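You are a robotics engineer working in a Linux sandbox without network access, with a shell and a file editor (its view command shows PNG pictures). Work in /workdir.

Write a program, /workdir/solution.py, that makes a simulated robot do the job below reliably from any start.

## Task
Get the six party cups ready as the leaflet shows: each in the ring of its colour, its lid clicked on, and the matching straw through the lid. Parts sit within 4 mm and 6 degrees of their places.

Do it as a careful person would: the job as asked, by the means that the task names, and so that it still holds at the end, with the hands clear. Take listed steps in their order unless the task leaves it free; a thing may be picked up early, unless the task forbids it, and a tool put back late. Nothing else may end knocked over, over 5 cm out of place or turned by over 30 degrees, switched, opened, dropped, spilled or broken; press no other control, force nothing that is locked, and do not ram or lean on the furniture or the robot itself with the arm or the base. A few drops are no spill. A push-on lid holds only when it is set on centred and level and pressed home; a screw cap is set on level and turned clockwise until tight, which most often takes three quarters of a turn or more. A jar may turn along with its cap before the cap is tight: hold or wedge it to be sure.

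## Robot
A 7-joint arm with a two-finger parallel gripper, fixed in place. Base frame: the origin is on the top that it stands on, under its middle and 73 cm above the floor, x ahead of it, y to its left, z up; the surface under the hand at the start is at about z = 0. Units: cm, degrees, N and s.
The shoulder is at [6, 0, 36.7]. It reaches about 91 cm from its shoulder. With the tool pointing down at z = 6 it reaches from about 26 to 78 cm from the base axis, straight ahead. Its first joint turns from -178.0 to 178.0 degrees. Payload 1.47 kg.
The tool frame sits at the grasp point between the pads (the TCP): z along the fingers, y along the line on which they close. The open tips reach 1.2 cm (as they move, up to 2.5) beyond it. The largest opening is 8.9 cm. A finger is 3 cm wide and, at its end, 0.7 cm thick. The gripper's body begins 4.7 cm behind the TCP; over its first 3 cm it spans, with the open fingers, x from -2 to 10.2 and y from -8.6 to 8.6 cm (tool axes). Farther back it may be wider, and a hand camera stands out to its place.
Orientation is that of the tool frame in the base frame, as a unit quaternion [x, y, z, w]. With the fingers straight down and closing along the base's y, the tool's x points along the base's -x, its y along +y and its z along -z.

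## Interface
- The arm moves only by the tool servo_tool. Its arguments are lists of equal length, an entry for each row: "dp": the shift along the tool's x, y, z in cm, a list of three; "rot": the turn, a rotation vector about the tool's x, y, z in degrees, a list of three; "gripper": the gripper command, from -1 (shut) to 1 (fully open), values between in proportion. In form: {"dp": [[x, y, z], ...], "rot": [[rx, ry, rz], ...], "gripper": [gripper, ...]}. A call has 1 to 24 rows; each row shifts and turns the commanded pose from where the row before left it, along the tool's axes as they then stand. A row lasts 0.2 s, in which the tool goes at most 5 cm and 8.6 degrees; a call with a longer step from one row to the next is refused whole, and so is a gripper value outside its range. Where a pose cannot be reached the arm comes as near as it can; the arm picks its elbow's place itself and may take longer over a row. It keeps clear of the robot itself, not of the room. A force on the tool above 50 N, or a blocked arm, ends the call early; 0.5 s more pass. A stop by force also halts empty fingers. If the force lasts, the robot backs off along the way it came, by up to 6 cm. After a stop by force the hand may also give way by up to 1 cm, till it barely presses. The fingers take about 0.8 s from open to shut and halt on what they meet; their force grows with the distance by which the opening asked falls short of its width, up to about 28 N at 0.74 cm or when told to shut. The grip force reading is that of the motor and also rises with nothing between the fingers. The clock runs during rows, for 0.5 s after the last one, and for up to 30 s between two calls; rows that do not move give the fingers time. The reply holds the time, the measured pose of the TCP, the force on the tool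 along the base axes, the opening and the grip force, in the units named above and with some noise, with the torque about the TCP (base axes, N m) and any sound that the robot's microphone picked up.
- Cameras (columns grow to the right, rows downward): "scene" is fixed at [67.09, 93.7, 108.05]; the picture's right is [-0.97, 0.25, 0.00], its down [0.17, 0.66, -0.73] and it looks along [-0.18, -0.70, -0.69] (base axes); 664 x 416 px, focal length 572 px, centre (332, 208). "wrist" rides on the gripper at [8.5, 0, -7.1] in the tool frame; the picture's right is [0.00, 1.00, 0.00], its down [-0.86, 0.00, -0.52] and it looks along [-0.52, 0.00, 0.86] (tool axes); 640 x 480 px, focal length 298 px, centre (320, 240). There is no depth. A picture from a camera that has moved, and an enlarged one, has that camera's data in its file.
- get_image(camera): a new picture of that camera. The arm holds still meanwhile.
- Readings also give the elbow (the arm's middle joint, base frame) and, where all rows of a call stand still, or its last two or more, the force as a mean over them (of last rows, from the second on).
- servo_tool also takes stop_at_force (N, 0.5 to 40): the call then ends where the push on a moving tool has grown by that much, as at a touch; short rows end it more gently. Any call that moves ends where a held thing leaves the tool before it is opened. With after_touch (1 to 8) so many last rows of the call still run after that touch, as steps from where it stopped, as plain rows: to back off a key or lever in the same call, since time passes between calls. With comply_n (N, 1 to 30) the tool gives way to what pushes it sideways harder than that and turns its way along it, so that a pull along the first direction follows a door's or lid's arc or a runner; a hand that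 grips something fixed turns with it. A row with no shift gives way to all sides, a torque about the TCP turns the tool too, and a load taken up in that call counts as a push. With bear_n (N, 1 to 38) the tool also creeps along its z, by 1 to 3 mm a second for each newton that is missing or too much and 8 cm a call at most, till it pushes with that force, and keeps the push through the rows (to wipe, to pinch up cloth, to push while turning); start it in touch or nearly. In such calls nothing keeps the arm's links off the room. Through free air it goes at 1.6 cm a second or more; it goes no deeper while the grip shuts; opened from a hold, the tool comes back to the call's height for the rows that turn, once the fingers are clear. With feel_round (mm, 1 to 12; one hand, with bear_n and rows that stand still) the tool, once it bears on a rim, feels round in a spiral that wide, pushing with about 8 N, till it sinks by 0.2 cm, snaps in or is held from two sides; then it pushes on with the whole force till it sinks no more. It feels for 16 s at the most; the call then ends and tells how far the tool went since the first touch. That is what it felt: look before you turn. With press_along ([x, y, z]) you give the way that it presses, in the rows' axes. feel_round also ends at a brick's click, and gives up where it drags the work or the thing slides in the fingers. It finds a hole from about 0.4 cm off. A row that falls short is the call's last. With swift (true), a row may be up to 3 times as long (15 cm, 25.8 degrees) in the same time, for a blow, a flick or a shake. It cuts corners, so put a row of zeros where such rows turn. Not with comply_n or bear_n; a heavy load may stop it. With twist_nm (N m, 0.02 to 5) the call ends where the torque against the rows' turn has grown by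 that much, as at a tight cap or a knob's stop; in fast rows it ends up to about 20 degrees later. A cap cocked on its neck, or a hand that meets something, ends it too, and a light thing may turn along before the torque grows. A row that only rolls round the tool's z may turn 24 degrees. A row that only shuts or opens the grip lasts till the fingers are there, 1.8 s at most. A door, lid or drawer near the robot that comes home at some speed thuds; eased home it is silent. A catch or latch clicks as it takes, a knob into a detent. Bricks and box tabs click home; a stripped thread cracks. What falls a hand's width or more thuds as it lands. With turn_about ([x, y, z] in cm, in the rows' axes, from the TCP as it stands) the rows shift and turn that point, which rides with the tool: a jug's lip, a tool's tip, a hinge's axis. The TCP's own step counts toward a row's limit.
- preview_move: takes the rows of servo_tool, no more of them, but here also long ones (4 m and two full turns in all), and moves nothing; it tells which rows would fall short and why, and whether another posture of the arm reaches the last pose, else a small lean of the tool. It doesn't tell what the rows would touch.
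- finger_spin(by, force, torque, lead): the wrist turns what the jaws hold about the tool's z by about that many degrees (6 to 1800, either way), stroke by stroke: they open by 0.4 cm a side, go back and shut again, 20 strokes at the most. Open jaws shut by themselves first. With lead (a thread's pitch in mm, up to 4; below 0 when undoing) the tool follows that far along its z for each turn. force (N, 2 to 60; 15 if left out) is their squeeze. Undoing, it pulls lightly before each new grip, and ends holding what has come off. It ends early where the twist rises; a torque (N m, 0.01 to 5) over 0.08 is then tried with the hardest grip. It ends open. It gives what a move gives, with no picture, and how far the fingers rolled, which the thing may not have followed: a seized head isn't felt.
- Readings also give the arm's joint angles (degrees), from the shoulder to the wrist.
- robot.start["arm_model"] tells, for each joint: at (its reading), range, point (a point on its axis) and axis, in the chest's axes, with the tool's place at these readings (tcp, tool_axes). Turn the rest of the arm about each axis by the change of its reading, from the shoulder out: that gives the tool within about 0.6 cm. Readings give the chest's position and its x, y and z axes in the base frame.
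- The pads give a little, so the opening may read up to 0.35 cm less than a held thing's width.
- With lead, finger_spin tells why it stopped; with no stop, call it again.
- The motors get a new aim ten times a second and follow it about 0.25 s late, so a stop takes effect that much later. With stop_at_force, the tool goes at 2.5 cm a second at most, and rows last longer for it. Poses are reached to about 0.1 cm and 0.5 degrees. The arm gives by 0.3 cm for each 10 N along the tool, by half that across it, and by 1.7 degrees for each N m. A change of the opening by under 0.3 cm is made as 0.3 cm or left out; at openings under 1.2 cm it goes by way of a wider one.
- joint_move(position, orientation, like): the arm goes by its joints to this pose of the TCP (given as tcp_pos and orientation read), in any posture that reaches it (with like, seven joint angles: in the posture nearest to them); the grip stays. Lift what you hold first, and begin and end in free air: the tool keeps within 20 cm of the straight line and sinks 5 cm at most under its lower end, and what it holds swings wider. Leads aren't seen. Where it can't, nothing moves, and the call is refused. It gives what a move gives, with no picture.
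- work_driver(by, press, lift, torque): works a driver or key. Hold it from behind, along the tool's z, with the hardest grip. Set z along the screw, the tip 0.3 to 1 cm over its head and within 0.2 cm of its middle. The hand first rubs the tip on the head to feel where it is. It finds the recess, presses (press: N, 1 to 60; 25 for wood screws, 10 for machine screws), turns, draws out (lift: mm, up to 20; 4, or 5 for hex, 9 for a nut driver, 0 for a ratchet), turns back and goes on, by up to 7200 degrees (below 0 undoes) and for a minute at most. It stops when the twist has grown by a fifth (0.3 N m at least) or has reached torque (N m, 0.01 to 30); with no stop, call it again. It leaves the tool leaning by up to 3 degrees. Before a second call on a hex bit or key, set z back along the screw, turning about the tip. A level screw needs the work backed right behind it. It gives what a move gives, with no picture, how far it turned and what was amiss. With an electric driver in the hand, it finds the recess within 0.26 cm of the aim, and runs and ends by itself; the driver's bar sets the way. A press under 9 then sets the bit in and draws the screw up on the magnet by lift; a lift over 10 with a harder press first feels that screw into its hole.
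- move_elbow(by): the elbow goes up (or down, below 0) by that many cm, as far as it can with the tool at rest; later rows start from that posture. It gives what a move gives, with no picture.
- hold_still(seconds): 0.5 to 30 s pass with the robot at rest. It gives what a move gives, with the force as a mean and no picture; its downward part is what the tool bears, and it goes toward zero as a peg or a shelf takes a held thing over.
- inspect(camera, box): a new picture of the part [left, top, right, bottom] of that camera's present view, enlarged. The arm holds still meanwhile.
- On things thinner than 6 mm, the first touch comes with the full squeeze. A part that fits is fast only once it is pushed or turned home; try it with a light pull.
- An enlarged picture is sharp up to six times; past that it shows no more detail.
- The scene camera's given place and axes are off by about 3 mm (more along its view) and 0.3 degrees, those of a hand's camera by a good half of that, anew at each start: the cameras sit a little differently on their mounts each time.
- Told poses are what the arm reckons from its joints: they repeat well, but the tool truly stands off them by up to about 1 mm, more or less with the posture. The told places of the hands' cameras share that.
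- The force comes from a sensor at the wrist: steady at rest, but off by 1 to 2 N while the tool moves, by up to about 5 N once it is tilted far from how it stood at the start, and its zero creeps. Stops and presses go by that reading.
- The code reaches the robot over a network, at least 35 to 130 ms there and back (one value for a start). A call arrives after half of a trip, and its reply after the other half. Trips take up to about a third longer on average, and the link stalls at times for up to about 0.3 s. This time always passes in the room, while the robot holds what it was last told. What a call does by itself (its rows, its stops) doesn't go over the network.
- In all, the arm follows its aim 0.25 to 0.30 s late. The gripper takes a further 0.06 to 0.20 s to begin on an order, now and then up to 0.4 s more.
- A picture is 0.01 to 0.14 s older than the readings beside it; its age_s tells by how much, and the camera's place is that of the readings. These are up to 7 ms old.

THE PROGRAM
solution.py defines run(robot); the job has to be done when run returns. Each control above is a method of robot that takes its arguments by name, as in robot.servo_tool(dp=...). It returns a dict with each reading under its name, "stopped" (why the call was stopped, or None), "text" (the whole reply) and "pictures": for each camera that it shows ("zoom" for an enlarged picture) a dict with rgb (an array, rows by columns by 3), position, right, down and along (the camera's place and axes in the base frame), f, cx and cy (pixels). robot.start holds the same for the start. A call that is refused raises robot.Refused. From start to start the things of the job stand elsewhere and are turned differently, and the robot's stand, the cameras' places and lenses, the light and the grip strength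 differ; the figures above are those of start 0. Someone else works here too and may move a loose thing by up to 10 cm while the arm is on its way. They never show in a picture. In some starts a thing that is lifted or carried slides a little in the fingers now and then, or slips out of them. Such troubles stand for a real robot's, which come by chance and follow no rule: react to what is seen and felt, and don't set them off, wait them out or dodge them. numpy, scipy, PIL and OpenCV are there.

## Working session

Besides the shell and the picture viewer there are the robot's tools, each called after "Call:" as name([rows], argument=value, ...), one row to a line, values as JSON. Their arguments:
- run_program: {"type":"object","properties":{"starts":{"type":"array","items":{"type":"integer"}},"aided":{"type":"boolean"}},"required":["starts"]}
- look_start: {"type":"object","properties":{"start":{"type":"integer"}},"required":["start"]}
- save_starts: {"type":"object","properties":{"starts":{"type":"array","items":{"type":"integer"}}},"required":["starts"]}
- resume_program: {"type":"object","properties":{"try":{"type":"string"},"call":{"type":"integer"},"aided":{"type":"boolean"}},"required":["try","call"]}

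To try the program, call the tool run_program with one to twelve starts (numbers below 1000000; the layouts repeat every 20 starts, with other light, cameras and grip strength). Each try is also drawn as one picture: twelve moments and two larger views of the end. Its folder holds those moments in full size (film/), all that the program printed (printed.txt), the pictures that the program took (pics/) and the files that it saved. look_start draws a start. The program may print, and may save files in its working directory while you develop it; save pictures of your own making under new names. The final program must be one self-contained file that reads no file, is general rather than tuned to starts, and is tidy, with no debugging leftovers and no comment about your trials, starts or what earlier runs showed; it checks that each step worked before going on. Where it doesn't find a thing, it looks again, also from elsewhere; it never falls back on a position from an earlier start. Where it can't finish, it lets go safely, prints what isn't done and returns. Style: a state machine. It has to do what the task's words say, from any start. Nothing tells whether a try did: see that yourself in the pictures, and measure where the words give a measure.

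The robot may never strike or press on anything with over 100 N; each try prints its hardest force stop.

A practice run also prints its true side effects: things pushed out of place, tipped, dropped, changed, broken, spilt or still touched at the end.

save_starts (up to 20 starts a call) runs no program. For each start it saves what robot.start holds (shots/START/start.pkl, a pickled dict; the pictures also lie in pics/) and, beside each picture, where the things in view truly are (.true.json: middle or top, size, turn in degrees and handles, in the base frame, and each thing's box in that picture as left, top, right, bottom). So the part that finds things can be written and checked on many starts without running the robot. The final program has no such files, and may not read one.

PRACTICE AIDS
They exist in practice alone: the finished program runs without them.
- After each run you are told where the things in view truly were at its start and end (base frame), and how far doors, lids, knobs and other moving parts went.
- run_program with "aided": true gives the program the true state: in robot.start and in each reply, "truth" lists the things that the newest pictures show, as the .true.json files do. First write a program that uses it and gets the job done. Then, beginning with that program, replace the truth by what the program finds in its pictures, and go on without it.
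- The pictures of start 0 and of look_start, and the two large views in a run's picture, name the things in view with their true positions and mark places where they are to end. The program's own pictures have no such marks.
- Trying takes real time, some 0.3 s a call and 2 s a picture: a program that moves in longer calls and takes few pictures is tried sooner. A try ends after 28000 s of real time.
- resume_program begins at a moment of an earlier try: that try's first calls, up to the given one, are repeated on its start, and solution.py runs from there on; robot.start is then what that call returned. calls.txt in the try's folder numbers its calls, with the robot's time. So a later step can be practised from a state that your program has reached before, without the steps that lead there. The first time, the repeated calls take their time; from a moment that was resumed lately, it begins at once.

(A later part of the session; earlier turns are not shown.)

```bash
cd /workdir; cat src/e_scene.py src/f_hand.py; cat src/z_debug.py
```

```text
# ---------------------------------------------------------------- what is known of the table

class Scene:
    """The fixtures, the loose parts, and the parts that have been put in the carrier."""

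    def __init__(self):
        self.carrier = self.rack = self.leaflet = None
        self.loose, self.homes = [], []
        self.placed, self.lost = {}, {}

    def map(self, views):
        """Find the fixtures and the parts as they stand at the start."""
        self.carrier = fit_carrier(views, search_carrier(views, (35, 0), 50))
        self.rack, straws = search_rack(views, (25, -30), 50)
        self.leaflet = search_leaflet(views, self.rack)
        lids = distinct([lid for view in views for lid in detect_lids(view, self.rack.centre, 35) if lid.score > 0.72], 4)
        cups = []
        for colour in COLOURS:
            found = [cup for view in views for cup in detect_cups(view, colour, self.backdrop(view)) if cup.score > 0.3]
            cups += distinct(found, 3)[:1]
        self.loose = cups + lids[:6] + straws

    def find(self, wanted, views, centre, half):
        """The likeliest sighting of a part that is not among the known ones, if there is any."""
        if wanted.kind == "lid":
            found = find_lids(views, centre, half, self.parts())
        else:
            found = (find_cups if wanted.kind == "cup" else find_straws)(views, wanted.colour, self.parts())
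        found = [part for part in found if part.score > CONVINCING[part.kind] and on_table(part.middle)]
        return max(found, key=lambda part: part.score, default=None)

    def lose(self, part):
        self.loose = [other for other in self.loose if other is not part]
        self.lost[part.name] = part.middle

    def likely_place(self, wanted):
        places = [home.foot for home in self.homes if home.kind == wanted.kind]
        return np.mean(places, 0) if places else self.carrier.at(0, 0, 0)

    def free_homes(self, part):
        """Places where a part of this kind stood at first and where there is room now."""
        room = 2.0 if part.kind == "straw" else 6.5
        return [home for home in self.homes if home.kind == part.kind
                and all(other is part or apart(other.middle, home.foot) > room for other in self.loose)]

    def near(self, part):
        return [other for other in self.parts() if other is not part and apart(other.middle, part.middle) < 17]

    def ready_for(self, kind, colour):
        return all((under, colour) in self.placed for under in KINDS[:KINDS.index(kind)])

    def goal(self, kind, colour):
        """Where a part belongs, given what already stands under it."""
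        height = {"cup": CARRIER_FLOOR, "lid": LID_SEATED, "straw": STRAW_SEATED}[kind]
        under = self.placed.get(({"lid": "cup", "straw": "lid"}.get(kind), colour))
        centre = under.top if under else self.carrier.slot(colour)
        return Part(kind, None if kind == "lid" else colour, np.r_[centre[:2], height], EZ)

    def clear_rise(self, goal):
        """How far above its goal a part hangs while the place is looked at."""
        return {"cup": 10.5, "lid": 5.0, "straw": 17.0}[goal.kind]

    def parts(self):
        return self.loose + list(self.placed.values())

    def move_carrier(self, carrier):
        """Take a new pose of the carrier, with all that stands in it."""
        old, new = (Pose(each.at(0, 0, 0), turn(each.yaw * EZ)) for each in (self.carrier, carrier))
        self.placed = {step: part.seen_from(old).carried_by(new) for step, part in self.placed.items()}
        self.carrier = carrier

    def backdrop(self, view):
        """A mask of the carrier's top, whose rings have the parts' colours."""
        x, y = CARRIER_HALF
        return view.outline([np.array([self.carrier.at(a, b, CARRIER_TOP) for a in (-x, x) for b in (-y, y)])])

    def furniture(self):
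        """The leaflet, the wall behind it and the wall past the rack's far end."""
        if self.leaflet is None:
            return []
        leaflet, slope = self.leaflet, np.radians(LEAFLET_SLOPE)
        depth, height = LEAFLET_HEIGHT * np.cos(slope), LEAFLET_HEIGHT * np.sin(slope)
        sheet = Pose(leaflet.at(depth / 2 + 1, 0, height / 2), turn(leaflet.yaw * EZ) @ turn(-LEAFLET_SLOPE * EY))
        side = np.sign(heading(leaflet.yaw + 90)[:2] @ (self.rack.centre - leaflet.centre))
        return [Solid(sheet, (LEAFLET_HEIGHT / 2 + 0.8, LEAFLET_WIDTH / 2 + 0.5, 1.5)),
                upright(leaflet.at(depth + 20, 0, 0), (20, 200, 200), leaflet.yaw),
                upright(self.rack.at(0, side * 55, 0), (200, 20, 200), self.rack.yaw)]

    def solids(self, without=()):
        solids = STAND + self.furniture() + [upright((0, 0, -20), (200, 200, 20))]
        if self.carrier:
            solids.append(upright(self.carrier.at(0, 0, 0), CARRIER_HALF + (CARRIER_TOP,), self.carrier.yaw))
        if self.rack:
            solids.append(upright(self.rack.at(0, 0, 0), (1.6, 14.0, RACK_TOP), self.rack.yaw))
        return solids + [solid for part in self.parts() if part not in without for solid in part_solids(part)]


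# ---------------------------------------------------------------- the robot's controls

class Hand:
    """Moves, grips and looks, and keeps the latest readings."""

    def __init__(self, robot, arm):
        self.robot, self.arm = robot, arm
        self.camera = Camera()
        self.asked = FULL_GAP
        self.heard = ""
        self.idle = np.zeros((2, 3))
        self.note(robot.start)
        eye = told_pose(robot.start["pictures"]["wrist"])
        self.behind_eye = Pose(eye.to_local(self.pose.p), eye.R.T @ self.pose.R)

    def note(self, reply):
        self.pose = Pose(np.array(reply["tcp_pos"], float), Rotation.from_quat(reply["orientation"]).as_matrix())
        self.gap, self.squeeze, self.stopped = reply["finger_gap"], reply["gripper_force"], reply["stopped"]
        self.load, self.twist = np.array([reply.get("mean force", reply["wrist_force"]), reply["torque"]]) - self.idle
        self.joints = np.array(reply["joint angles"], float)
        self.heard += " ".join(line for line in reply["text"].splitlines() if line.startswith("heard"))

    def rows(self, path, still):
        """The rows that lead from the present pose along a path and then stand still."""
        p, R = np.vstack([self.pose.p, path.p]), np.vstack([self.pose.R[None], path.R])
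        back, rest = R[:-1].swapaxes(1, 2), np.zeros((still, 3))
        return {"dp": np.vstack([(back @ np.diff(p, axis=0)[..., None])[..., 0], rest]).tolist(),
                "rot": np.vstack([turn_of(back @ R[1:]), rest]).tolist(),
                "gripper": [2 * self.asked / FULL_GAP - 1] * (len(path.p) + still)}

    def servo(self, path, still=1, **options):
        self.note(self.robot.servo_tool(**self.rows(path, still), **options))

    def follow(self, path):
        """Go along a path through free air, and keep the elbow up on the way."""
        for piece in np.array_split(np.arange(len(path.p)), -(-len(path.p) // 18)):
            if self.falls_short(path[piece]):
                self.raise_elbow(0.0)
                if self.falls_short(path[piece]):
                    raise Trouble("the arm cannot follow the route")
            self.servo(path[piece])
            if self.stopped:
                raise Trouble(f"the move was stopped: {self.stopped}")
            if np.linalg.norm(self.pose.p - path.p[piece[-1]]) > 1.0:
                raise Trouble("the arm fell short")
            self.raise_elbow(5.0)

    def falls_short(self, path):
        return "would fall short" in self.robot.preview_move(**self.rows(path, 0))

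    def raise_elbow(self, slack):
        """Swing the elbow back up if it has drifted aside by more than slack."""
        best = self.arm.solve(self.pose[None])[1][0, 3]
        elbow = self.arm.forward(self.joints[None])[1][0, 3]
        if np.linalg.norm(elbow - best) > slack:
            self.note(self.robot.move_elbow(by=30))

    def glide(self, target, step=2.5):
        """Go straight to a pose nearby."""
        path = straight(self.pose, target, step)
        for piece in np.array_split(np.arange(len(path.p)), -(-len(path.p) // 22)):
            self.servo(path[piece])
            if self.stopped:
                raise Trouble(f"the move was stopped: {self.stopped}")
        if np.linalg.norm(self.pose.p - target.p) > 0.8:
            raise Trouble("the arm fell short")

    def settle(self, target, point, tolerance):
        """Go to a pose and correct what is left over at this point of the tool."""
        self.glide(target)
        for _ in range(3):
            miss = target.to_base(point) - self.pose.to_base(point)
            if np.linalg.norm(miss) < tolerance:
                break
            self.glide(self.pose.moved(0.7 * miss))

    def feel(self, target, force, step=0.5):
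        """Go straight toward a pose until something is touched; tells whether it was."""
        path = straight(self.pose, target, max(step, np.linalg.norm(target.p - self.pose.p) / 21))
        self.servo(path, stop_at_force=force)
        return bool(self.stopped)

    def touch_down(self, target):
        """Creep toward a pose till the tips touch, and ease off."""
        if self.feel(target, 2.5, 0.08):
            self.nudge(0.06 * EZ)

    def nudge(self, shift):
        """Shift the arm's aim, also under load, and read the force at rest."""
        self.servo(self.pose.moved(shift)[None], still=3)

    def tare(self):
        """Take the force and the torque at rest as zero."""
        self.nudge(np.zeros(3))
        self.idle += [self.load, self.twist]
        self.load, self.twist = np.zeros((2, 3))

    def grip(self, opening):
        self.asked = opening
        self.servo(self.pose[None], still=0)

    def pinch(self):
        """Close on a straw by small degrees till it is just felt, since these jaws would crush it."""
        for opening in PINCHES:
            self.grip(1.4)
            self.grip(opening)
            if self.squeeze > 0.55:
                break

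    def holds(self, kind):
        if kind == "straw":
            return self.squeeze > 0.35
        low, high = {"cup": (5.33, 6.0), "lid": (2.4, 3.0)}[kind]
        return low < self.gap < high

    def twisted(self):
        """Whether the arm has strayed far from the posture that the routes are planned for."""
        return np.abs(self.arm.solve(self.pose[None])[0][0] - self.joints).max() > 45

    def swing_to(self, pose):
        """Go by the joints to a pose in free air, into the posture with the elbow up."""
        self.note(self.robot.joint_move(position=pose.p.tolist(), orientation=Rotation.from_matrix(pose.R).as_quat().tolist(),
                                        like=self.arm.solve(pose[None])[0][0].tolist()))

    def shoot(self):
        """A picture, with the tool's pose and the fingers' gap at that moment."""
        picture = self.robot.get_image(camera="wrist")["pictures"]["wrist"]
        eye = told_pose(picture)
        self.pose = Pose(eye.to_base(self.behind_eye.p), eye.R @ self.behind_eye.R)
        return picture, self.pose, self.gap

    def look(self):
        return View(*self.shoot(), self.camera)


# ================================================================ development only
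import pickle as _pk, time as _time, copy as _copy, traceback as _tb
np.set_printoptions(precision=2, suppress=True, linewidth=200)
_LOG = open("trace.txt", "w"); _LOOKS = []; _G = {}
def _say(*a):
    print(*a, file=_LOG); _LOG.flush()
class _Spy:
    def __init__(s, robot): s._r = robot; s.start = robot.start; 'arm_model' in s.start and _pk.dump(s.start, open('start.pkl', 'wb')); s.Refused = robot.Refused; s.n = 0; s.truth = robot.start.get("truth", []); s.clock = 0
    def __getattr__(s, k):
        def call(**kw):
            s.n += 1
            try: r = getattr(s._r, k)(**kw)
            except s._r.Refused as e:
                _say("   #%d %s REFUSED %s" % (s.n, k, e)); raise
            s.truth = r.get("truth", s.truth) if k == "get_image" else s.truth; s.clock = r.get("clock", s.clock)
            if k == "preview_move":
                if "would fall short" in r: _say("   #%d preview %s" % (s.n, r["text"]))
            elif k != "get_image":
                extra = [l for l in r["text"].split("\n") if l.split(":")[0] not in ("clock", "tcp_pos", "orientation", "wrist_force", "torque", "finger_gap", "gripper_force", "joint angles", "elbow", "chest position", "chest axes", "mean force") and not l.startswith(("joints allow", "out of reach, appr") if k == "move_elbow" else "joints allow")]
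                _say("   #%d %s n%d t%.0f p%s F%s g%.2f/%.1f q%s %s" % (s.n, k[:5], len(kw.get("dp", [])), r["clock"], np.array(r["tcp_pos"]), np.array(r.get("mean force", r["wrist_force"])).round(1), r["finger_gap"], r["gripper_force"], np.int32(np.round(r["joint angles"])), " | ".join(extra)[:200]))
            return r
        return call
def _true(part):
    name = {"cup": "party cup", "lid": "cup lid", "straw": "party straw"}[part.kind]
    ts = [t for t in _G["spy"].truth if t["name"] == name]
    if not ts: return ""
    t = min(ts, key=lambda t: np.linalg.norm(part.middle - t["centre"]))
    return "err %s true tilt %s" % (part.middle - t["centre"], t["tilt"])
def _show(part): return "%s %s tilt %.1f s%.2f" % (part.name, part.foot, part.tilt, part.score)
_shoot = Hand.shoot
def _shoot2(self):
    out = _shoot(self); job = _G["job"]
    _LOOKS.append(_copy.deepcopy(dict(n=_G["spy"].n, state=_G["state"], step=job.step, tool=(out[1].p, out[1].R), gap=out[2], gains=self.camera.gains, mount=self.camera.mount, truth=_G["spy"].truth,
        held=job.held and vars(job.held), loose=[vars(p) for p in job.scene.loose], placed={k: vars(p) for k, p in job.scene.placed.items()},
        fixtures=[f and vars(f) for f in (job.scene.carrier, job.scene.rack, job.scene.leaflet)])))
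    _say("   #%d picture" % _G["spy"].n)
    return out
Hand.shoot = _shoot2
def _wrap_method(name, after):
    old = getattr(Job, name)
    def new(self, *a, **k):
        out = old(self, *a, **k); _say("  ", name, after(self, out, *a)); return out
    setattr(Job, name, new)
_wrap_method("locate", lambda j, out, view, part, *a: _show(part) + " " + _true(part) + " %s" % out)
_wrap_method("check_hold", lambda j, out, view, *a: _show(j.held) + " axis %s " % (j.held.axis * 57.3) + _true(j.held.carried_by(view.tool)) + " %s" % out)
_wrap_method("check_carrier", lambda j, out, *a: "%s %.1f s%.2f %s" % (j.scene.carrier.centre, j.scene.carrier.yaw, j.scene.carrier.score, out))
_wrap_method("check_placed", lambda j, out, view, k, c, *a: _show(j.scene.placed[k, c]) + " " + _true(j.scene.placed[k, c]) + " %s" % out)
def _state(name):
    old = getattr(Job, name)
    def new(self, *a, **k):
        _G["state"] = name; _say("==", name, self.step, *a, "cpu %.0f" % _time.process_time())
        try: out = old(self, *a, **k)
        except Trouble as e:
            _say("!! trouble", e); raise
        _pk.dump(_LOOKS, open("looks.pkl", "wb")) if name == "recover" else None
        if name == "search": _say("   found", _show(self.part), self.part.axis, _true(self.part))
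        if name == "calibrate": _say("  ", self.scene.carrier, self.scene.rack, self.scene.leaflet, *["\n   " + _show(p) for p in self.scene.loose])
        if name == "approach": _say("   grasp lean %.0f grounded %s cost %.2f" % (np.degrees(np.arcsin(self.grasp.hold.axis[0])), self.grasp.grounded, self.grasp.cost))
        return out
    setattr(Job, name, new)
for _n in ("wake", "survey", "calibrate", "choose", "approach", "take", "carry", "line_up", "set_cup", "fit_lid", "press_lid", "aim_straw", "thread_straw", "release", "finish", "recover", "search", "inspect", "give_up", "put_down", "turn_over"):
    if hasattr(Job, _n): _state(_n)
_OPT = {"troubles": 8}
class _Stop(BaseException): pass
_print = print
def print(*a, **k):
    if str(a[0]).startswith("Trouble"):
        _G["t"] = _G.get("t", 0) + 1
        if _G["t"] >= _OPT["troubles"]: raise _Stop()
    else: _print(*a, **k)
_upper_end = upper_end
def upper_end(view, held):
    out = _upper_end(view, held); _say("   upper end %.2f" % out, _true(held.carried_by(view.tool)))
    return out
def _hooks(job): pass
def run(robot):
    _G["spy"] = spy = _Spy(robot)
    if "resume" in _OPT:
        l, st = _OPT["resume"]; r = robot.hold_still(seconds=0.5); spy.n = l["n"] + 1
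        job = Job(type("S", (), {"start": st})); job.robot = job.hand.robot = spy; job.hand.note(r); job.hand.asked = l["gap"]
        job.hand.camera.gains, job.hand.camera.mount = l["gains"], l["mount"]; sc = job.scene
        sc.carrier, sc.rack, sc.leaflet = [Fixture(**f) for f in l["fixtures"]]
        sc.loose = [Part(**p) for p in l["loose"]]; sc.placed = {k: Part(**p) for k, p in l["placed"].items()}
        sc.homes = [Part(**p) for p in l["homes"]]; job.overview = [1]; job.wake = job.choose
    else: job = Job(spy)
    _G["job"] = job; _hooks(job)
    if "steps" in _OPT: job.steps = [s for s in job.steps if s not in job.scene.placed][:_OPT["steps"]]
    try: job.run()
    except _Stop: _print("stopped by the trouble limit")
    except Exception: _say(_tb.format_exc()); _print(_tb.format_exc()[-600:])
    finally: _pk.dump(_LOOKS, open("looks.pkl", "wb"))
```

```bash
cd /workdir; cat src/g_job.py
```

```text
# ---------------------------------------------------------------- the job

SURVEY_RADIUS, SURVEY_HEIGHT = 38.0, 40.0
SURVEY = ((-70, -90), (-25, -90), (20, -90), (45, 90), (0, 90), (-45, 90))
CALIBRATION = ((120, 0), (40, 10), (-40, -10), (-120, 0))
HUB_LEVEL = LID_SEATED + LID_HEIGHT
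ENTRY = {"cup": CARRIER_TOP + 0.8, "lid": RIM_LEVEL + 0.6, "straw": HUB_LEVEL + 0.6}
MOST_STATES = 70


class Job:
    """The state machine: each state is a method that returns the next state."""

    def __init__(self, robot):
        arm = Arm(robot.start)
        self.robot, self.hand, self.scene = robot, Hand(robot, arm), Scene()
        self.planner = Planner(arm, self.scene)
        self.steps = [(kind, colour) for kind in KINDS for colour in COLOURS]
        self.step = self.part = self.grasp = self.held = self.goal = self.yaw = self.way_back = self.straw_end = None
        self.overview, self.inspected = [], False
        self.states, self.troubles = Counter(), Counter()

    def run(self):
        state = self.wake
        while state:
            self.states[self.step] += 1
            if self.states[self.step] > MOST_STATES:
                state = self.give_up
            try:
                state = state()
            except (Trouble, self.robot.Refused) as trouble:
                print(f"Trouble: {trouble}.")
                self.troubles[self.step] += 1
                state = self.recover
            self.planner.whim = min(0.2 * self.troubles[self.step], 1.5)

    def travel(self, pose):
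        self.way_back = None
        self.hand.follow(self.planner.route(self.hand.pose, pose, self.hand.gap, self.held))

    def look_at(self, point, distance, side, lean=0.0):
        self.travel(self.planner.viewpoint(point, distance, side, lean, self.held))
        return self.hand.look()

    # Getting to know the table.

    def wake(self):
        self.hand.glide(self.hand.pose.moved(max(SURVEY_HEIGHT - 2 - self.hand.pose.p[2], 0.5) * EZ))
        self.straighten()
        return self.survey

    def straighten(self):
        self.hand.swing_to(from_polar([SURVEY_RADIUS, bearing(self.hand.pose.p), SURVEY_HEIGHT, 0, 0, 0]))

    def sweep(self):
        """Pictures of the whole table from high up."""
        shots = []
        for azimuth, side in SURVEY:
            azimuth += self.planner.whim * self.planner.chance.uniform(-8, 8)
            self.travel(from_polar([SURVEY_RADIUS, azimuth, SURVEY_HEIGHT, side, 0, 0]))
            shots.append(self.hand.shoot())
        if not self.overview:
            self.hand.camera.balance([shot[0] for shot in shots])
        return [View(*shot, self.hand.camera) for shot in shots]

    def survey(self):
        self.scene = self.planner.scene = Scene()
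        self.overview = self.sweep()
        self.scene.map(self.overview)
        return self.calibrate

    def calibrate(self):
        scene, camera = self.scene, self.hand.camera
        views = [self.look_at(scene.carrier.at(0, 0, CARRIER_TOP), 28, side, lean) for side, lean in CALIBRATION]
        carrier = calibrate(views, scene.carrier, camera)
        if carrier.score < 0.6:
            raise Trouble("the carrier's rings are not seen well")
        for view in self.overview:
            view.remount(camera.mount)
        scene.map(self.overview)
        scene.carrier, scene.homes = carrier, [part.placed(part.foot, EZ) for part in scene.loose if part.tilt < 5]
        return self.choose

    # Finding a part.

    def choose(self):
        left = [step for step in self.steps if step not in self.scene.placed]
        if not left:
            return self.finish if self.inspected else self.inspect
        self.step = left[0]
        self.goal = self.scene.goal(*self.step)
        parts = [part for part in self.scene.loose if part.name == self.goal.name]
        if not parts or self.goal.name in self.scene.lost:
            return self.search
        self.part = min(parts, key=lambda part: apart(part.foot, self.goal.foot))
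        return self.approach

    def search(self):
        """Look for a part round where it was lost, and then all over the table."""
        scene, wanted = self.scene, self.goal
        centre = np.r_[scene.lost.pop(wanted.name, scene.likely_place(wanted))[:2], 3.0]
        views = [self.look_at(centre, 36, side) for side in (-100, 0, 100)]
        found = scene.find(wanted, views, centre, 26)
        if not found:
            found = scene.find(wanted, views + self.sweep(), np.array([35.0, -5.0, 0.0]), 55)
        if not found:
            raise Trouble(f"the {wanted.name} is not to be seen")
        scene.loose.append(found)
        self.part = found
        return self.approach

    def locate(self, view, part, slack):
        """Measure a loose part from near by, allowing for about this much of a shift."""
        others = self.scene.near(part)
        guesses, floor = [part], None
        if part.kind == "straw" and part.tilt < 25:
            floor = part.foot[2] + RACK_TOP
            grid = level_grid(part.foot, 1.6 * slack, 0.1, 0.0)
            response = straw_response([view], part.colour, grid, part.foot[2], floor)
            guesses.append(part.placed(grid.reshape(-1, 3)[response.argmax()] + part.foot[2] * EZ, EZ))
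        elif part.kind == "straw":
            guesses += [part.placed(part.foot + k * slack * unit(np.cross(EZ, part.axis)), part.axis) for k in (-0.6, 0.6)]
        elif part.kind == "lid":
            guesses += [lid for lid in detect_lids(view, part.foot, 2, part.foot[2], most=3) if apart(lid.foot, part.foot) < 3]
        elif part.tilt < 25 and part.foot[2] < 1.5:
            guesses += detect_cups(view, part.colour, self.scene.backdrop(view))
        shift, lift, tilt = {"cup": (1.0, 0.25, 8), "lid": (0.5, 0.15, 5), "straw": (0.5, 0.08, 1.5)}[part.kind]
        spread, spans = slack * np.array([shift, shift, lift]), pixels(view, part, shift * np.array([0.8, 0.5, 0.25, 0, 0]))
        seen = max((fit_part([view], guess, spread, slack * tilt, spans, others=others, floor=floor) for guess in guesses),
                   key=lambda fit: fit.score)
        if seen.score < CONVINCING[part.kind]:
            self.scene.lose(part)
            raise Trouble(f"the {part.name} is not where it was")
        moved = np.linalg.norm(seen.middle - part.middle) > 1.2 * slack or angle_between(seen.axis, part.axis) > 6
        part.foot, part.axis, part.score = seen.foot, seen.axis, seen.score
        return not moved

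    # Taking it.

    def approach(self):
        hand, part, planner = self.hand, self.part, self.planner
        self.grasp = planner.grasp(part, [self.goal]) or planner.grasp(part, self.scene.free_homes(part))
        if not self.grasp:
            self.scene.lose(part)
            raise Trouble(f"there is no room to grasp the {part.name}")
        part.foot, part.axis = self.grasp.part.foot, self.grasp.part.axis
        hand.asked = OPENING[part.kind]
        self.travel(self.grasp.pose.backed(STANDOFF))
        return self.take if self.locate(hand.look(), part, 1.0) else self.approach

    def take(self):
        hand, part, grasp = self.hand, self.part, self.grasp
        grasp.follow(part)
        self.way_back = grasp.pose.backed(STANDOFF)
        short = 0.7 * grasp.grounded
        hand.settle(grasp.pose.backed(4.5), np.zeros(3), 0.15)
        if hand.feel(grasp.pose.backed(short), 6.0):
            raise Trouble(f"the fingers met something at the {part.name}")
        if not self.locate(hand.look(), part, 0.4):
            raise Trouble(f"the {part.name} has moved")
        grasp.follow(part)
        hand.settle(grasp.pose.backed(short), np.zeros(3), 0.1)
        if grasp.grounded:
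            hand.touch_down(grasp.pose.moved(-0.15 * EZ))
        sideways = hand.pose.R[:, 1]
        held = part.seen_from(hand.pose.moved((part.at(part.length - 1) - hand.pose.p) @ sideways * sideways))
        hand.pinch() if part.kind == "straw" else hand.grip(SQUEEZE[part.kind])
        if not hand.holds(part.kind):
            hand.grip(OPENING[part.kind])
            raise Trouble(f"the fingers missed the {part.name}")
        self.held, self.way_back = held, hand.pose.moved(grasp.way_out * STANDOFF)
        self.scene.loose.remove(part)
        hand.glide(self.way_back, 2.0)
        return self.carry

    def check_hold(self, view):
        """Measure how the held part sits in the fingers; tells whether that is about as before."""
        before = self.held.carried_by(view.tool)
        seen = fit_held(view, before)
        shown, felt = seen.score > CONVINCING[seen.kind], self.hand.holds(seen.kind)
        if not felt and not (shown and seen.kind == "straw"):
            self.held = None
            self.scene.lose(before)
            raise Trouble(f"the {seen.name} has left the fingers")
        if not shown:
            raise Trouble(f"the {seen.name} is not seen well in the fingers")
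        self.held = seen.seen_from(view.tool)
        return angle_between(seen.axis, before.axis) < 6

    # Putting it in its place.

    def pose_at(self, height):
        """The tool's pose with the held part over its goal and its foot at this height."""
        return poses_for(self.held, self.goal.placed(np.r_[self.goal.foot[:2], height], EZ), self.yaw)

    def foot_height(self):
        return self.held.carried_by(self.hand.pose).foot[2]

    def in_hand(self, view):
        return [self.held.carried_by(view.tool)] if self.held else []

    def carry(self):
        self.goal = self.scene.goal(*self.step)
        self.yaw, cost = self.planner.placing(self.held, self.goal)
        if not np.isfinite(cost):
            return self.put_down
        above = self.pose_at(self.goal.foot[2] + self.scene.clear_rise(self.goal))
        self.travel(above.moved(aside_for_look(self.held, above)))
        view = self.hand.look()
        steady = self.check_hold(view)
        if not (self.check_carrier([view]) and self.check_base(view)) and not self.inspected:
            return self.inspect
        before, self.goal = self.goal, self.scene.goal(*self.step)
        return self.line_up if steady and apart(before.foot, self.goal.foot) < 1.0 else self.carry

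    def check_carrier(self, views, guess=None):
        parts = self.scene.parts() + [part for view in views for part in self.in_hand(view)]
        carrier = fit_carrier(views, guess or self.scene.carrier, parts)
        if carrier.score > 0.4:
            self.scene.move_carrier(carrier)
        return carrier.score > 0.4

    def check_base(self, view):
        """Measure the cup that a lid goes on, or the lid that a straw goes through."""
        kind, colour = self.step
        return kind == "cup" or self.check_placed([view], KINDS[KINDS.index(kind) - 1], colour)

    def check_placed(self, views, kind, colour):
        """Measure a part that stands in the carrier; tells whether it sits as it should."""
        part = self.scene.placed[kind, colour]
        others = [other for other in self.scene.near(part) if apart(other.foot, part.foot) > 3 or other.top[2] > part.top[2]]
        others += [held for view in views for held in self.in_hand(view)]
        floor = {"cup": CARRIER_TOP + 0.3, "lid": None, "straw": HUB_LEVEL + 0.2}[kind]
        pivot, spread = (HUB_LEVEL - STRAW_SEATED, (0.1, 0.1, 0.4)) if kind == "straw" else (part.length, (0.3, 0.3, 0.06))
        guess = part.placed(part.at(pivot) - pivot * EZ, EZ)
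        seen = fit_part(views, guess, spread, 1.5, pixels(views[0], part, (0.5, 0.3, 0, 0)), pivot, others=others, floor=floor)
        sits = seen.score > 0.3 and seen.tilt < 6 and np.linalg.norm(seen.middle - self.scene.goal(kind, colour).middle) < 0.5
        if sits:
            self.scene.placed[kind, colour] = seen
        return sits

    def line_up(self):
        hand, kind = self.hand, self.held.kind
        self.way_back = self.pose_at(self.foot_height())
        hand.glide(self.way_back)
        if kind == "straw":
            return self.aim_straw
        hand.glide(self.pose_at(ENTRY[kind] + 1.0))
        if not self.check_hold(hand.look()):
            raise Trouble(f"the {self.held.name} has swung in the fingers")
        hand.settle(self.pose_at(ENTRY[kind]), self.held.foot, 0.15)
        return self.set_cup if kind == "cup" else self.fit_lid

    def set_cup(self):
        if not self.hand.feel(self.pose_at(CARRIER_FLOOR + 0.4), 5.0):
            self.hand.feel(self.pose_at(CARRIER_FLOOR - 0.3), 3.0, 0.12)
        if self.foot_height() > CARRIER_FLOOR + 0.45:
            raise Trouble("the cup does not go down into its ring")
        return self.release

    def fit_lid(self):
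        """Lower the lid over the rim. Where it catches, the torque tells on which side it has to go."""
        hand = self.hand
        for _ in range(7):
            hand.settle(self.pose_at(RIM_LEVEL + 0.3), self.held.foot, 0.06)
            hand.tare()
            lowered = 0.0
            for depth in (self.foot_height() - RIM_LEVEL + 0.25, 0.15, 0.12):
                hand.nudge(-depth * EZ)
                lowered += depth
                if hand.load[2] > 2.2:
                    break
            if not hand.holds("lid"):
                break
            if self.foot_height() < LID_RESTING + 0.25:
                return self.press_lid
            twist = 100 * hand.twist - np.cross(self.held.carried_by(hand.pose).foot - hand.pose.p, hand.load)
            self.goal = self.goal.placed(self.goal.foot + 0.1 * unit(np.cross(EZ, twist)), EZ)
            hand.nudge(lowered * EZ)
            self.check_hold(hand.look())
        raise Trouble("the lid does not go over the cup's rim")

    def press_lid(self):
        """Press step by step till the lid clicks, and keep the arm from yielding sideways."""
        hand = self.hand
        start, pushed, drift, hand.heard = hand.pose.p, np.zeros(3), np.zeros(3), ""
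        while "snap" not in hand.heard and hand.load[2] < 40 and pushed[2] > -3.5:
            drift = 0.5 * drift + (0.7 * (start - hand.pose.p) + 0.012 * hand.load) * [1, 1, 0]
            shift = drift.clip(-0.2, 0.2) - 0.25 * EZ
            hand.nudge(shift)
            pushed += shift
        hand.nudge(pushed * (hand.pose.p[2] - start[2] - pushed[2]) / min(pushed[2], -0.25))
        if "snap" not in hand.heard:
            raise Trouble("the lid did not click")
        return self.release

    def sighted(self, height, level):
        """The pose with the straw's tip at this height, on the line of sight to the lid's axis at that level.

        A picture tells the tip's distance least well, and on this line that does not matter.
        """
        pose = self.pose_at(level)
        sight = pose.R @ (self.held.foot - CAMERA_AT)
        return pose.moved((height - level) * sight / sight[2])

    def aim_straw(self):
        """Measure the tip against the white of the lid beside the hub, and the hole in the same picture."""
        hand, before = self.hand, self.held.foot
        pose = self.sighted(HUB_LEVEL + 1.6, LID_SEATED + LID_DISC)
        hand.glide(pose.moved((HUB_RADIUS + LID_RADIUS) / 2 * pose.R[:, 1]))
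        view = hand.look()
        if not self.check_hold(view):
            raise Trouble(f"the {self.held.name} has swung in the fingers")
        if self.check_base(view):
            self.goal = self.scene.goal(*self.step)
        self.straw_end = upper_end(view, self.held)
        return self.thread_straw if np.linalg.norm(self.held.foot - before) < 0.8 else self.aim_straw

    def thread_straw(self):
        """Put the tip a little way into the hole and go on down. A straw that misses slides up in the fingers."""
        hand, held = self.hand, self.held
        hand.glide(self.sighted(HUB_LEVEL + 1.2, HUB_LEVEL))
        hand.settle(self.sighted(ENTRY["straw"], HUB_LEVEL), held.foot, 0.06)
        blocked = hand.feel(self.sighted(HUB_LEVEL - 0.5, HUB_LEVEL), 4.0, 0.15) or hand.feel(self.pose_at(HUB_LEVEL - 1.5), 4.0, 0.2)
        if not blocked and upper_end(hand.look(), held) < self.straw_end + 0.85:
            fingers = hand.pose.to_base(box_corners((-1.5, 1.5), (0,), (tip_reach(hand.gap),)))[:, 2].min()
            hand.feel(self.pose_at(max(STRAW_SEATED, self.foot_height() - fingers + HUB_LEVEL + 0.4)), 4.0)
            if self.foot_height() < HUB_LEVEL - 6:
                return self.release
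        slide = min(HUB_LEVEL - self.foot_height(), (PALM - held.top[2]) / min(held.axis[2], -0.1))
        self.held = held.placed(held.at(slide), held.axis)
        raise Trouble("the straw missed the hole")

    def let_go(self):
        self.hand.grip(OPENING[self.held.kind])
        self.held, self.way_back = None, self.hand.pose.moved(STANDOFF * EZ)

    def release(self):
        self.let_go()
        self.scene.placed[self.step], self.inspected = self.goal, False
        self.hand.glide(self.way_back)
        return self.choose if self.check_placed([self.hand.look()], *self.step) else self.inspect

    def inspect(self):
        """Look at the carrier from three sides. What does not sit as it should has to be done again."""
        scene = self.scene
        centre = scene.carrier.at(0, 0, LID_SEATED)
        views = [self.look_at(centre, 28, side) for side in (-100, 0, 100)]
        if not (self.check_carrier(views) or self.check_carrier(views, search_carrier(views, centre, 16))):
            raise Trouble("the carrier is not to be seen")
        for colour in COLOURS:
            for kind in reversed(KINDS):
                if (kind, colour) in scene.placed:
                    if self.check_placed(views, kind, colour):
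                        break
                    scene.lose(scene.placed.pop((kind, colour)))
        self.inspected = True
        if self.held:
            return self.carry if scene.ready_for(*self.step) else self.put_down
        return self.choose

    # When things go wrong.

    def recover(self):
        """Get back into free air, see what is in the fingers, and go on from there."""
        hand = self.hand
        way_back, self.way_back = self.way_back, None
        hand.glide(way_back or hand.pose.moved(np.clip(SURVEY_HEIGHT - hand.pose.p[2], 0.1, 3) * EZ))
        if hand.pose.p[2] > 22 and hand.twisted():
            self.straighten()
        if not self.scene.homes:
            return self.survey
        if not self.held:
            return self.choose
        if not self.step or (self.troubles[self.step] % 4 == 0 and hand.holds(self.held.kind)):
            return self.put_down
        self.check_hold(hand.look())
        return self.carry

    def put_down(self):
        """Stand the held part where one of its kind stood at first, to take it anew."""
        hand, held = self.hand, self.held
        places = [(*self.planner.placing(held, home), home) for home in self.scene.free_homes(held)]
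        places = [place for place in places if np.isfinite(place[1])]
        if not places:
            raise Trouble(f"there is no room to put the {held.name} down")
        self.yaw, _, self.goal = min(places, key=lambda place: place[1])
        self.travel(self.pose_at(self.goal.foot[2] + STANDOFF))
        self.way_back = hand.pose
        if not hand.feel(self.pose_at(self.goal.foot[2] + 0.6), 5.0):
            hand.feel(self.pose_at(self.goal.foot[2] - 0.6), 3.0, 0.12)
        self.scene.loose.append(held.placed(np.r_[held.carried_by(hand.pose).foot[:2], self.goal.foot[2]], EZ))
        self.let_go()
        hand.glide(self.way_back)
        return self.choose

    def give_up(self):
        """Leave out the present step and those that build on it."""
        if not self.step:
            return self.finish()
        kind, colour = self.step
        self.steps = [step for step in self.steps if step[1] != colour or KINDS.index(step[0]) < KINDS.index(kind)]
        self.step = None
        return self.put_down if self.held else self.choose

    def finish(self):
        with suppress(Trouble, self.robot.Refused):
            if self.held:
                self.put_down()
            self.travel(from_polar([SURVEY_RADIUS, bearing(self.hand.pose.p), SURVEY_HEIGHT, 0, 0, 0]))
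        left = [f"{colour} {kind}" for kind in KINDS for colour in COLOURS if (kind, colour) not in self.scene.placed]
        print("Not done: " + ", ".join(left) + "." if left else "All six cups are ready.")


def run(robot):
    Job(robot).run()
```

```bash
cd /workdir; cat dev/ed.py dev/sum.py dev/tr.sh dev/resume.py dev/replay.py; ls; ls dev; ls tries 2>/dev/null | tail -20
```

```text
def sub(p, old, new, cnt=1):
    s=open(p).read(); assert old in s, (p, old); open(p,'w').write(s.replace(old,new,cnt))
def between(p, a, b, new):
    s=open(p).read(); i=s.index(a); j=s.index(b,i) if b else len(s); open(p,'w').write(s[:i]+new+s[j:])
A,B,C,D,E,F,G,Z=['/workdir/src/'+n for n in ('a_head.py','b_view.py','c_parts.py','d_plan.py','e_scene.py','f_hand.py','g_job.py','z_debug.py')]
#!/usr/bin/env python3
"""short summary of runs: sum.py 013"""
import sys,glob,re
for d in sorted(glob.glob('/workdir/runs/%s_*'%sys.argv[1])):
    L=open(d+'/trace.txt').read().splitlines()
    done=sum(l.startswith('== release') for l in L)
    st=None; probes=[]; snaps=[]; tr=[]; n=0; pin=[]; step=''
    for l in L:
        m=re.match(r'\s+#(\d+)',l)
        if m: n=int(m.group(1))
        if l.startswith('=='):
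            st=l.split()[1]; step=' '.join(re.findall(r"'(\w+)'",l)[::-1])
            if st=='fit_lid': probes.append(0)
            if st in('inspect','put_down','give_up','turn_over'): tr.append('#%d %s %s'%(n,st,step))
            if st=='take' and 'straw' in l: pin.append([])
        elif l.startswith('!!'): tr.append('#%d %s %s: '%(n,st,step)+re.sub(r'; the commanded.*','',l[11:])[:110])
        elif l.startswith('   found'): tr.append('   '+l[:150])
        elif st=='fit_lid' and 'check_hold' in l: probes[-1]+=1
        elif 'snap' in l: snaps.append(round(float(re.search(r'F\[(.*?)\]',l).group(1).split()[2])))
        elif st=='take' and 'straw' in step and re.search(r' n1 .* g0\.',l): pin[-1].append(re.search(r'/([\d.]+)',l).group(1))
    cpu=re.findall(r'cpu (\d+)',' '.join(L))[-1]
    print(d.split('/')[-1],'rel',done,'catch',''.join(map(str,probes)),'snap',max(snaps or [0]),'pinch',' '.join('%d:%s'%(len(p),p[-1]) for p in pin if p),'cpu',cpu,'|',open(d+'/printed.txt').read().strip().splitlines()[-1][:100])
    for t in tr[:int(sys.argv[2]) if len(sys.argv)>2 else 14]: print('     ',t)
#!/bin/bash
# tr.sh RUN from to : compact trace
f=$(ls -d /workdir/runs/$1*)/trace.txt
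sed -n "/#$2 /,/#$3 /p" $f | sed 's/ q\[[^]]*\]//; s/ cpu.*//; s/servo //; s/ t[0-9]* p/ p/; s/  */ /g; s/the force on the tool changed by as much as was asked.*/force/; s/true tilt/tt/' | grep -v "picture$" | cut -c1-${4:-150}
#!/usr/bin/env python3
"""resume.py RUN kind colour [opts python] [hookfile]: build a solution.py that goes on after the release picture of that step"""
import sys,pickle,glob,base64,os,subprocess,numpy as np
d=glob.glob('/workdir/runs/'+sys.argv[1])[0]; L=pickle.load(open(d+'/looks.pkl','rb'))
if sys.argv[2]=='cal':
    first=[l for l in L if l['state']=='approach'][0]; l=dict(first); l['n']=[x for x in L if x['state']=='calibrate'][-1]['n']; l['gap']=8.9
else: l=dict([l for l in L if l['state']=='release' and l['step']==(sys.argv[2],sys.argv[3])][0])
l['homes']=[dict(p,axis=np.array([0,0,1.])) for p in [x for x in L if x['state']=='approach'][0]['loose'] if p['axis'][2]>0.996]
l['truth']=[]
f=d+'/start.pkl'
st=pickle.load(open(f if os.path.exists(f) else '/workdir/shots/%s/start.pkl'%d.split('start')[-1],'rb'))
st={k:v for k,v in st.items() if k!='truth'}; st['pictures']={'wrist':{k:v for k,v in st['pictures']['wrist'].items() if k!='rgb'}}
subprocess.run('/workdir/build.sh',shell=True,stdout=subprocess.DEVNULL)
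with open('/workdir/solution.py','a') as o:
    o.write('import base64 as _b\n_OPT["resume"]=_pk.loads(_b.b64decode(%r))\n'%base64.b64encode(pickle.dumps((l,st))))
    if len(sys.argv)>4: o.write('_OPT.update(%s)\n'%sys.argv[4])
    if len(sys.argv)>5: o.write(open(sys.argv[5]).read())
print('resume',d.split('/')[-1],'call',l['n'])
from load import *
class FakeHand:
    def __init__(s,gap): s.gap=gap
def looks(prefix):
    d=glob.glob(f'/workdir/runs/{prefix}')[0]
    L=pickle.load(open(d+'/looks.pkl','rb')); fs=sorted(glob.glob(d+'/pics/*_wrist.png'),key=lambda f:int(f.split('/')[-1].split('_')[0]))[1:]
    if len(fs)!=len(L): print('mismatch',len(fs),len(L))
    for l,f in zip(L,fs): l['file']=f
    last=L[-1]
    for l in L: l['gains']=last['gains']; l['mount']=last['mount']
    return L
def view_of(l):
    cam=Camera(); cam.gains,cam.mount=l['gains'],l['mount']
    return View(loadpic(l['file']),Pose(*l['tool']),l['gap'],cam)
def job_of(l):
    j=Job.__new__(Job); j.scene=sc=Scene(); j.hand=FakeHand(l['gap']); j.step=l['step']
    sc.carrier,sc.rack,sc.leaflet=[f and Fixture(**f) for f in l['fixtures']]
    sc.loose=[Part(**p) for p in l['loose']]; sc.placed={k:Part(**p) for k,p in l['placed'].items()}
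    j.held=l['held'] and Part(**l['held'])
    return j
def true_err(l,part):
    name={"cup":"party cup","lid":"cup lid","straw":"party straw"}[part.kind]
    ts=[t for t in l['truth'] if t['name']==name]
    if not ts: return np.full(3,np.nan),-1
    t=min(ts,key=lambda t:np.linalg.norm(part.middle-t['centre'])); return part.middle-t['centre'],t['tilt']
def hits(view,part,size=420,span=2,text='',half=None):
    """crop with the model's edge points: green where borne out, red where not"""
    c=view.project(part.middle); half=half or view.scale(part.middle)*max(part.length*0.55,4.6); k=size/2/half
    M=np.float32([[k,0,size/2-k*(c[0]-.5)-.5],[0,k,size/2-k*(c[1]-.5)-.5]])
    im=cv2.warpAffine(np.uint8(np.clip(view.rgb,0,1)**0.7*255),M,(size,size),flags=cv2.INTER_CUBIC)
    for e in part_edges(view,part):
        t,n,w,u=find_edge(view,e,span); uv=view.project(e.points); miss=np.abs(np.sum((uv-t)*n,1))
        for a,b,c2,m in zip(uv,w,u,miss):
            if c2: cv2.circle(im,tuple(np.int32(np.clip((a-c)*k+size/2-0.5,-5000,5000)*16)),18,(0,255,255) if b>0.5 and m<1.25 else (255,255,255) if m<1.25 and b>0.1 else (255,0,255),-1,cv2.LINE_AA,4)
    cv2.putText(im,text,(3,12),0,0.4,(255,255,0),1)
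    return im
__pycache__
build.sh
dev
pics
runs
shots
solution.py
src
src_w3
start0
view
base_x.py
cal.pkl
collect.py
common.py
e1.py
ed.py
kin.py
load.py
mc.py
mc2.py
mont.py
offs.pkl
replay.py
resume.py
sum.py
t1.py
t10.py
t11.py
t12.py
t13.py
t14.py
t15.py
t16.py
t17.py
t18.py
t19.py
t2.py
t20.py
t21.py
t22.py
t23.py
t24.py
t25.py
t26.py
t27.py
t28.py
t3.py
t4.py
t5.py
t6.py
t7.py
t8.py
t8b.py
t8c.py
t8d.py
t9.py
tr.sh
world.pkl
```

View /workdir/start0/pics/000_scene.png

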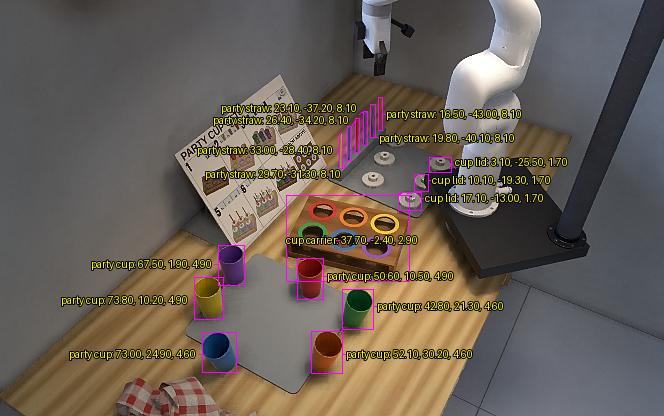

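```bash
cd /workdir; python3 dev/sum.py 024 6; cat dev/load.py dev/mc.py dev/t24.py; ls runs | tail -15; du -sh runs; df -h . | tail -1
```

```text
024_start200 rel 18 catch 000000 snap 20 pinch 3:0.6 1:0.7 5:1.7 4:1.4 3:1.5 4:0.8 cpu 91 | All six cups are ready.
      #573 inspect green straw
024_start201 rel 18 catch 010010 snap 17 pinch 1:0.8 3:0.9 2:0.8 2:1.2 2:1.0 1:0.7 cpu 94 | All six cups are ready.
      #87 take red cup: the fingers met something at the red cup
      #562 inspect green straw
024_start202 rel 18 catch 000000 snap 22 pinch 2:0.7 1:0.6 4:0.6 5:1.2 5:1.3 6:1.0 cpu 137 | stopped by the trouble limit
      #563 inspect green straw
      #603 thread_straw green straw: the straw missed the hole
      #654 search yellow straw: the yellow straw is not to be seen
      #693 search yellow straw: the yellow straw is not to be seen
      #734 search yellow straw: the yellow straw is not to be seen
      #773 search yellow straw: the yellow straw is not to be seen
024_start203 rel 18 catch 000000 snap 23 pinch 1:0.7 10:0.7 2:1.0 1:0.6 7:0.6 8:1.2 cpu 95 | All six cups are ready.
      #44 take yellow cup: the yellow cup has moved
      #185 set_cup green cup: the cup does not go down into its ring
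      #629 inspect green straw
024_start204 rel 0 catch  snap 0 pinch  cpu 35 | stopped by the trouble limit
      #54 carry yellow cup: the move was stopped: stopped in row 1: the held thing left the tool
      #56 recover yellow cup: the yellow cup has left the fingers
            found yellow cup [16.33 39.63  2.77] tilt 87.0 s0.88 [0.79 0.61 0.05] err [-0.1  -0.09 -0.21] true tilt 85
      #72 approach yellow cup: there is no room to grasp the yellow cup
            found yellow cup [16.36 39.68  2.63] tilt 84.8 s0.83 [0.79 0.6  0.09] err [-0.06 -0.06 -0.19] true tilt 85
      #84 approach yellow cup: there is no room to grasp the yellow cup
024_start205 rel 18 catch 000000 snap 19 pinch 2:0.6 7:0.8 5:1.5 4:1.4 3:0.6 1:0.6 cpu 111 | All six cups are ready.
      #309 take blue lid: the lid is not where it was
            found lid [  6.95 -36.65   0.62] tilt 0.0 s0.95 [-0.  0.  1.] err [-19.55 -23.95  -9.36] true tilt 0
            found lid [ 13.77 -31.52   0.63] tilt 1.2 s0.89 [-0.    0.02  1.  ] err [-12.73 -18.8   -9.35] true tilt 0
      #608 inspect green straw
024_start206 rel 18 catch 100000 snap 21 pinch 1:0.7 7:1.3 1:0.6 6:0.9 4:0.9 3:0.8 cpu 96 | All six cups are ready.
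      #594 inspect green straw
024_start208 rel 18 catch 000000 snap 23 pinch 19:0.6 5:0.9 10:1.2 11:0.7 5:1.4 1:0.6 cpu 109 | All six cups are ready.
      #87 approach red cup: the arm cannot follow the route
      #91 approach red cup: the arm cannot follow the route
      #193 take yellow lid: the lid is not where it was
            found lid [ 36.45 -18.67   0.64] tilt 1.2 s0.89 [-0.01  0.01  1.  ] err [  8.93 -15.05   0.07] true tilt 0
      #622 thread_straw blue straw: the straw missed the hole
      #668 inspect green straw
024_start209 rel 18 catch 000010 snap 22 pinch 2:0.9 2:1.1 1:1.0 2:0.8 2:0.8 2:0.9 cpu 91 | All six cups are ready.
      #558 inspect green straw
024_start210 rel 18 catch 000000 snap 21 pinch 1:0.8 1:0.8 3:0.7 7:1.5 7:1.1 12:1.8 cpu 126 | stopped by the trouble limit
            found lid [  9.92 -32.96   0.58] tilt 1.9 s0.88 [0.01 0.03 1.  ] err [-20.27 -23.52  -9.4 ] true tilt 0
      #601 inspect green straw
      #646 search red straw: the red straw is not to be seen
      #682 search red straw: the red straw is not to be seen
      #718 search red straw: the red straw is not to be seen
      #758 search red straw: the red straw is not to be seen
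from common import *
import glob,time
for f in sorted(glob.glob('/workdir/src/[a-h]_*.py')): exec(compile(open(f).read(),f,'exec'))
np.set_printoptions(precision=2,suppress=True,linewidth=220)
def draw(view,edges,scale=2,im=None,col=(0,255,0)):
    if im is None: im=cv2.resize(np.uint8(np.clip(view.rgb**0.8*255,0,255)),None,fx=scale,fy=scale,interpolation=cv2.INTER_CUBIC)
    for e in edges:
        for uv,s in zip(view.project(e.points),e.shown):
            if s: cv2.circle(im,tuple(np.int32(np.clip(uv*scale-0.5,-5000,5000)*16)),12,col,-1,cv2.LINE_AA,4)
    return im
def views_of(D):
    cam=Camera(); cam.gains,cam.mount=pickle.load(open('/workdir/dev/cal.pkl','rb'))[D['name']]
    return [View(p,Pose(p['tcp'],Rotation.from_quat(p['quat']).as_matrix()),8.88,cam) for p in D['pics']]
def crop(view,part,size=320,half=None,edges=None,text=''):
    c=view.project(part.middle); half=half or view.scale(part.middle)*max(part.length*0.55,4.2); k=size/2/half
    M=np.float32([[k,0,size/2-k*(c[0]-.5)-.5],[0,k,size/2-k*(c[1]-.5)-.5]])
    im=cv2.warpAffine(np.uint8(np.clip(view.rgb,0,1)**0.75*255),M,(size,size),flags=cv2.INTER_CUBIC)
    for e in (part_edges(view,part) if edges is None else edges):
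        for uv,s in zip(view.project(e.points),e.shown):
            if s: cv2.circle(im,tuple(np.int32(np.clip((uv-c)*k+size/2-0.5,-5000,5000)*16)),11,(0,255,255),-1,cv2.LINE_AA,4)
    cv2.putText(im,text,(3,12),0,0.4,(255,255,0),1)
    return im
def sheet(ims,cols,name='a'):
    while len(ims)%cols: ims.append(ims[0]*0)
    Image.fromarray(np.vstack([np.hstack(ims[i:i+cols]) for i in range(0,len(ims),cols)])).save(f'/workdir/view/{name}.png')
def colour_at(V,c):
    return max(COLOURS,key=lambda k:sum(float(sample(v.shade(k),v.project(np.array([c])))[0]) for v in V))
from replay import *
import sys,copy
from multiprocessing import Pool
RUNS=['024_start%d'%k for k in (200,201,202,203,205,206,208,209,210)]
LS={r:pickle.load(open('/workdir/runs/'+r+'/looks.pkl','rb')) for r in RUNS}
def case(kind,seed):
    rng=np.random.default_rng(seed); r=RUNS[seed%len(RUNS)]; L=LS[r]; c=COLOURS[rng.integers(6)]
    l=[l for l in L if l['state']=='approach' and l['step']==(kind,c)][0]; sc=job_of(l).scene
    sc.homes=[Part(**dict(p,axis=EZ)) for p in [x for x in L if x['state']=='approach'][0]['loose'] if p['axis'][2]>0.996]
    goal=sc.goal(kind,c); p=min([p for p in sc.loose if p.name==goal.name],key=lambda p:apart(p.foot,goal.foot)); home=p.foot.copy(); sc.loose.remove(p)
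    sol=[s for s in sc.solids() if s.half!=(200,200,20)]
    def clear(q):
        b=part_balls(q); return min((s.distance(b[:,:3])-b[:,3]).min() for s in sol)
    for _ in range(1000):
        mid=home+max(rng.uniform(-0.5,1),0)*(goal.foot-home)+rng.normal(0,5,3); yaw=rng.uniform(0,360)
        ax={'cup':unit(heading(yaw)+0.075*EZ),'lid':EZ,'straw':heading(yaw)}[kind]; mid[2]={'cup':2.58,'lid':1.12,'straw':0.4}[kind]+0.3
        q=p.placed(mid-p.length/2*ax,ax)
        if clear(q)>0: break
    if rng.random()<0.6:
        for _ in range(50):
            n=q.placed(q.foot+0.2*heading(yaw+90),ax)
            if clear(n)<0: break
            q=n
    sc.loose.append(q)
    return Planner(Arm(pickle.load(open('/workdir/runs/'+r+'/start.pkl','rb'))),sc),q,goal,clear(q),r
def lean_of(g): return np.degrees(np.arctan2(g.hold.axis[0],-g.hold.axis[2]))
if __name__=='__main__':
    def one(a):
        pl,q,goal,cl,r=case(*a); sc=pl.scene
        g=pl.grasp(q,[goal])
        if g: return 'direct',lean_of(g),g.cost
        g=pl.grasp(q,sc.free_homes(q))
        if g: return 'stand',lean_of(g),g.cost
        old=pl.placing; pl.placing=lambda *a:(0,0); g=pl.grasp(q,[goal]); pl.placing=old
        if g: return 'relocate',lean_of(g),g.cost
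        keep=sc.loose; sc.loose=[q]; g=pl.grasp(q,[goal]) or pl.grasp(q,sc.free_homes(q))
        if g: return 'neighbours',lean_of(g),g.cost
        return 'none',cl,seed_of(a)
    seed_of=lambda a:a[1]
    for kind in sys.argv[1:]:
        with Pool(4) as P: out=P.map(one,[(kind,s) for s in range(60)])
        print(kind,Counter(o[0] for o in out)); print('  ',' '.join('%s%.0f/%.0f'%(o[0][0],o[1],o[2]) for o in out))
from replay import *
L=looks('023_start7')
ins=[l for l in L if l['state']=='inspect'][:3]; V=[view_of(l) for l in ins]
def chk(j,V,k,c):
    import builtins
    global fit_part
    old=fit_part; out=[]
    def spy(*a,**kw):
        r=old(*a,**kw); out.append(r); return r
    fit_part=spy; import load; load.fit_part=spy
    ok=j.check_placed(V,k,c); fit_part=old; load.fit_part=old
    return '%s %.2f %s'%(c,out[0].score,ok)
for k in ('straw','lid','cup'):
    j=job_of(ins[0]); print(k,[chk(j,V,k,c) for c in COLOURS])
for l in L:
    if l['state']=='release': print(chk(job_of(l),[view_of(l)],*l['step']),end='; ')
print()
# absent straws
l0=[l for l in L if l['state']=='release'][0]; j=job_of(ins[0]); print('absent',[chk(j,[view_of(l0)],'straw',c) for c in COLOURS])
020_start2
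020_start7
021_start7
022_start7
023_start7
024_start200
024_start201
024_start202
024_start203
024_start204
024_start205
024_start206
024_start208
024_start209
024_start210
1.6G	runs
/dev/vda        252G  3.0G   79G   4% /
```

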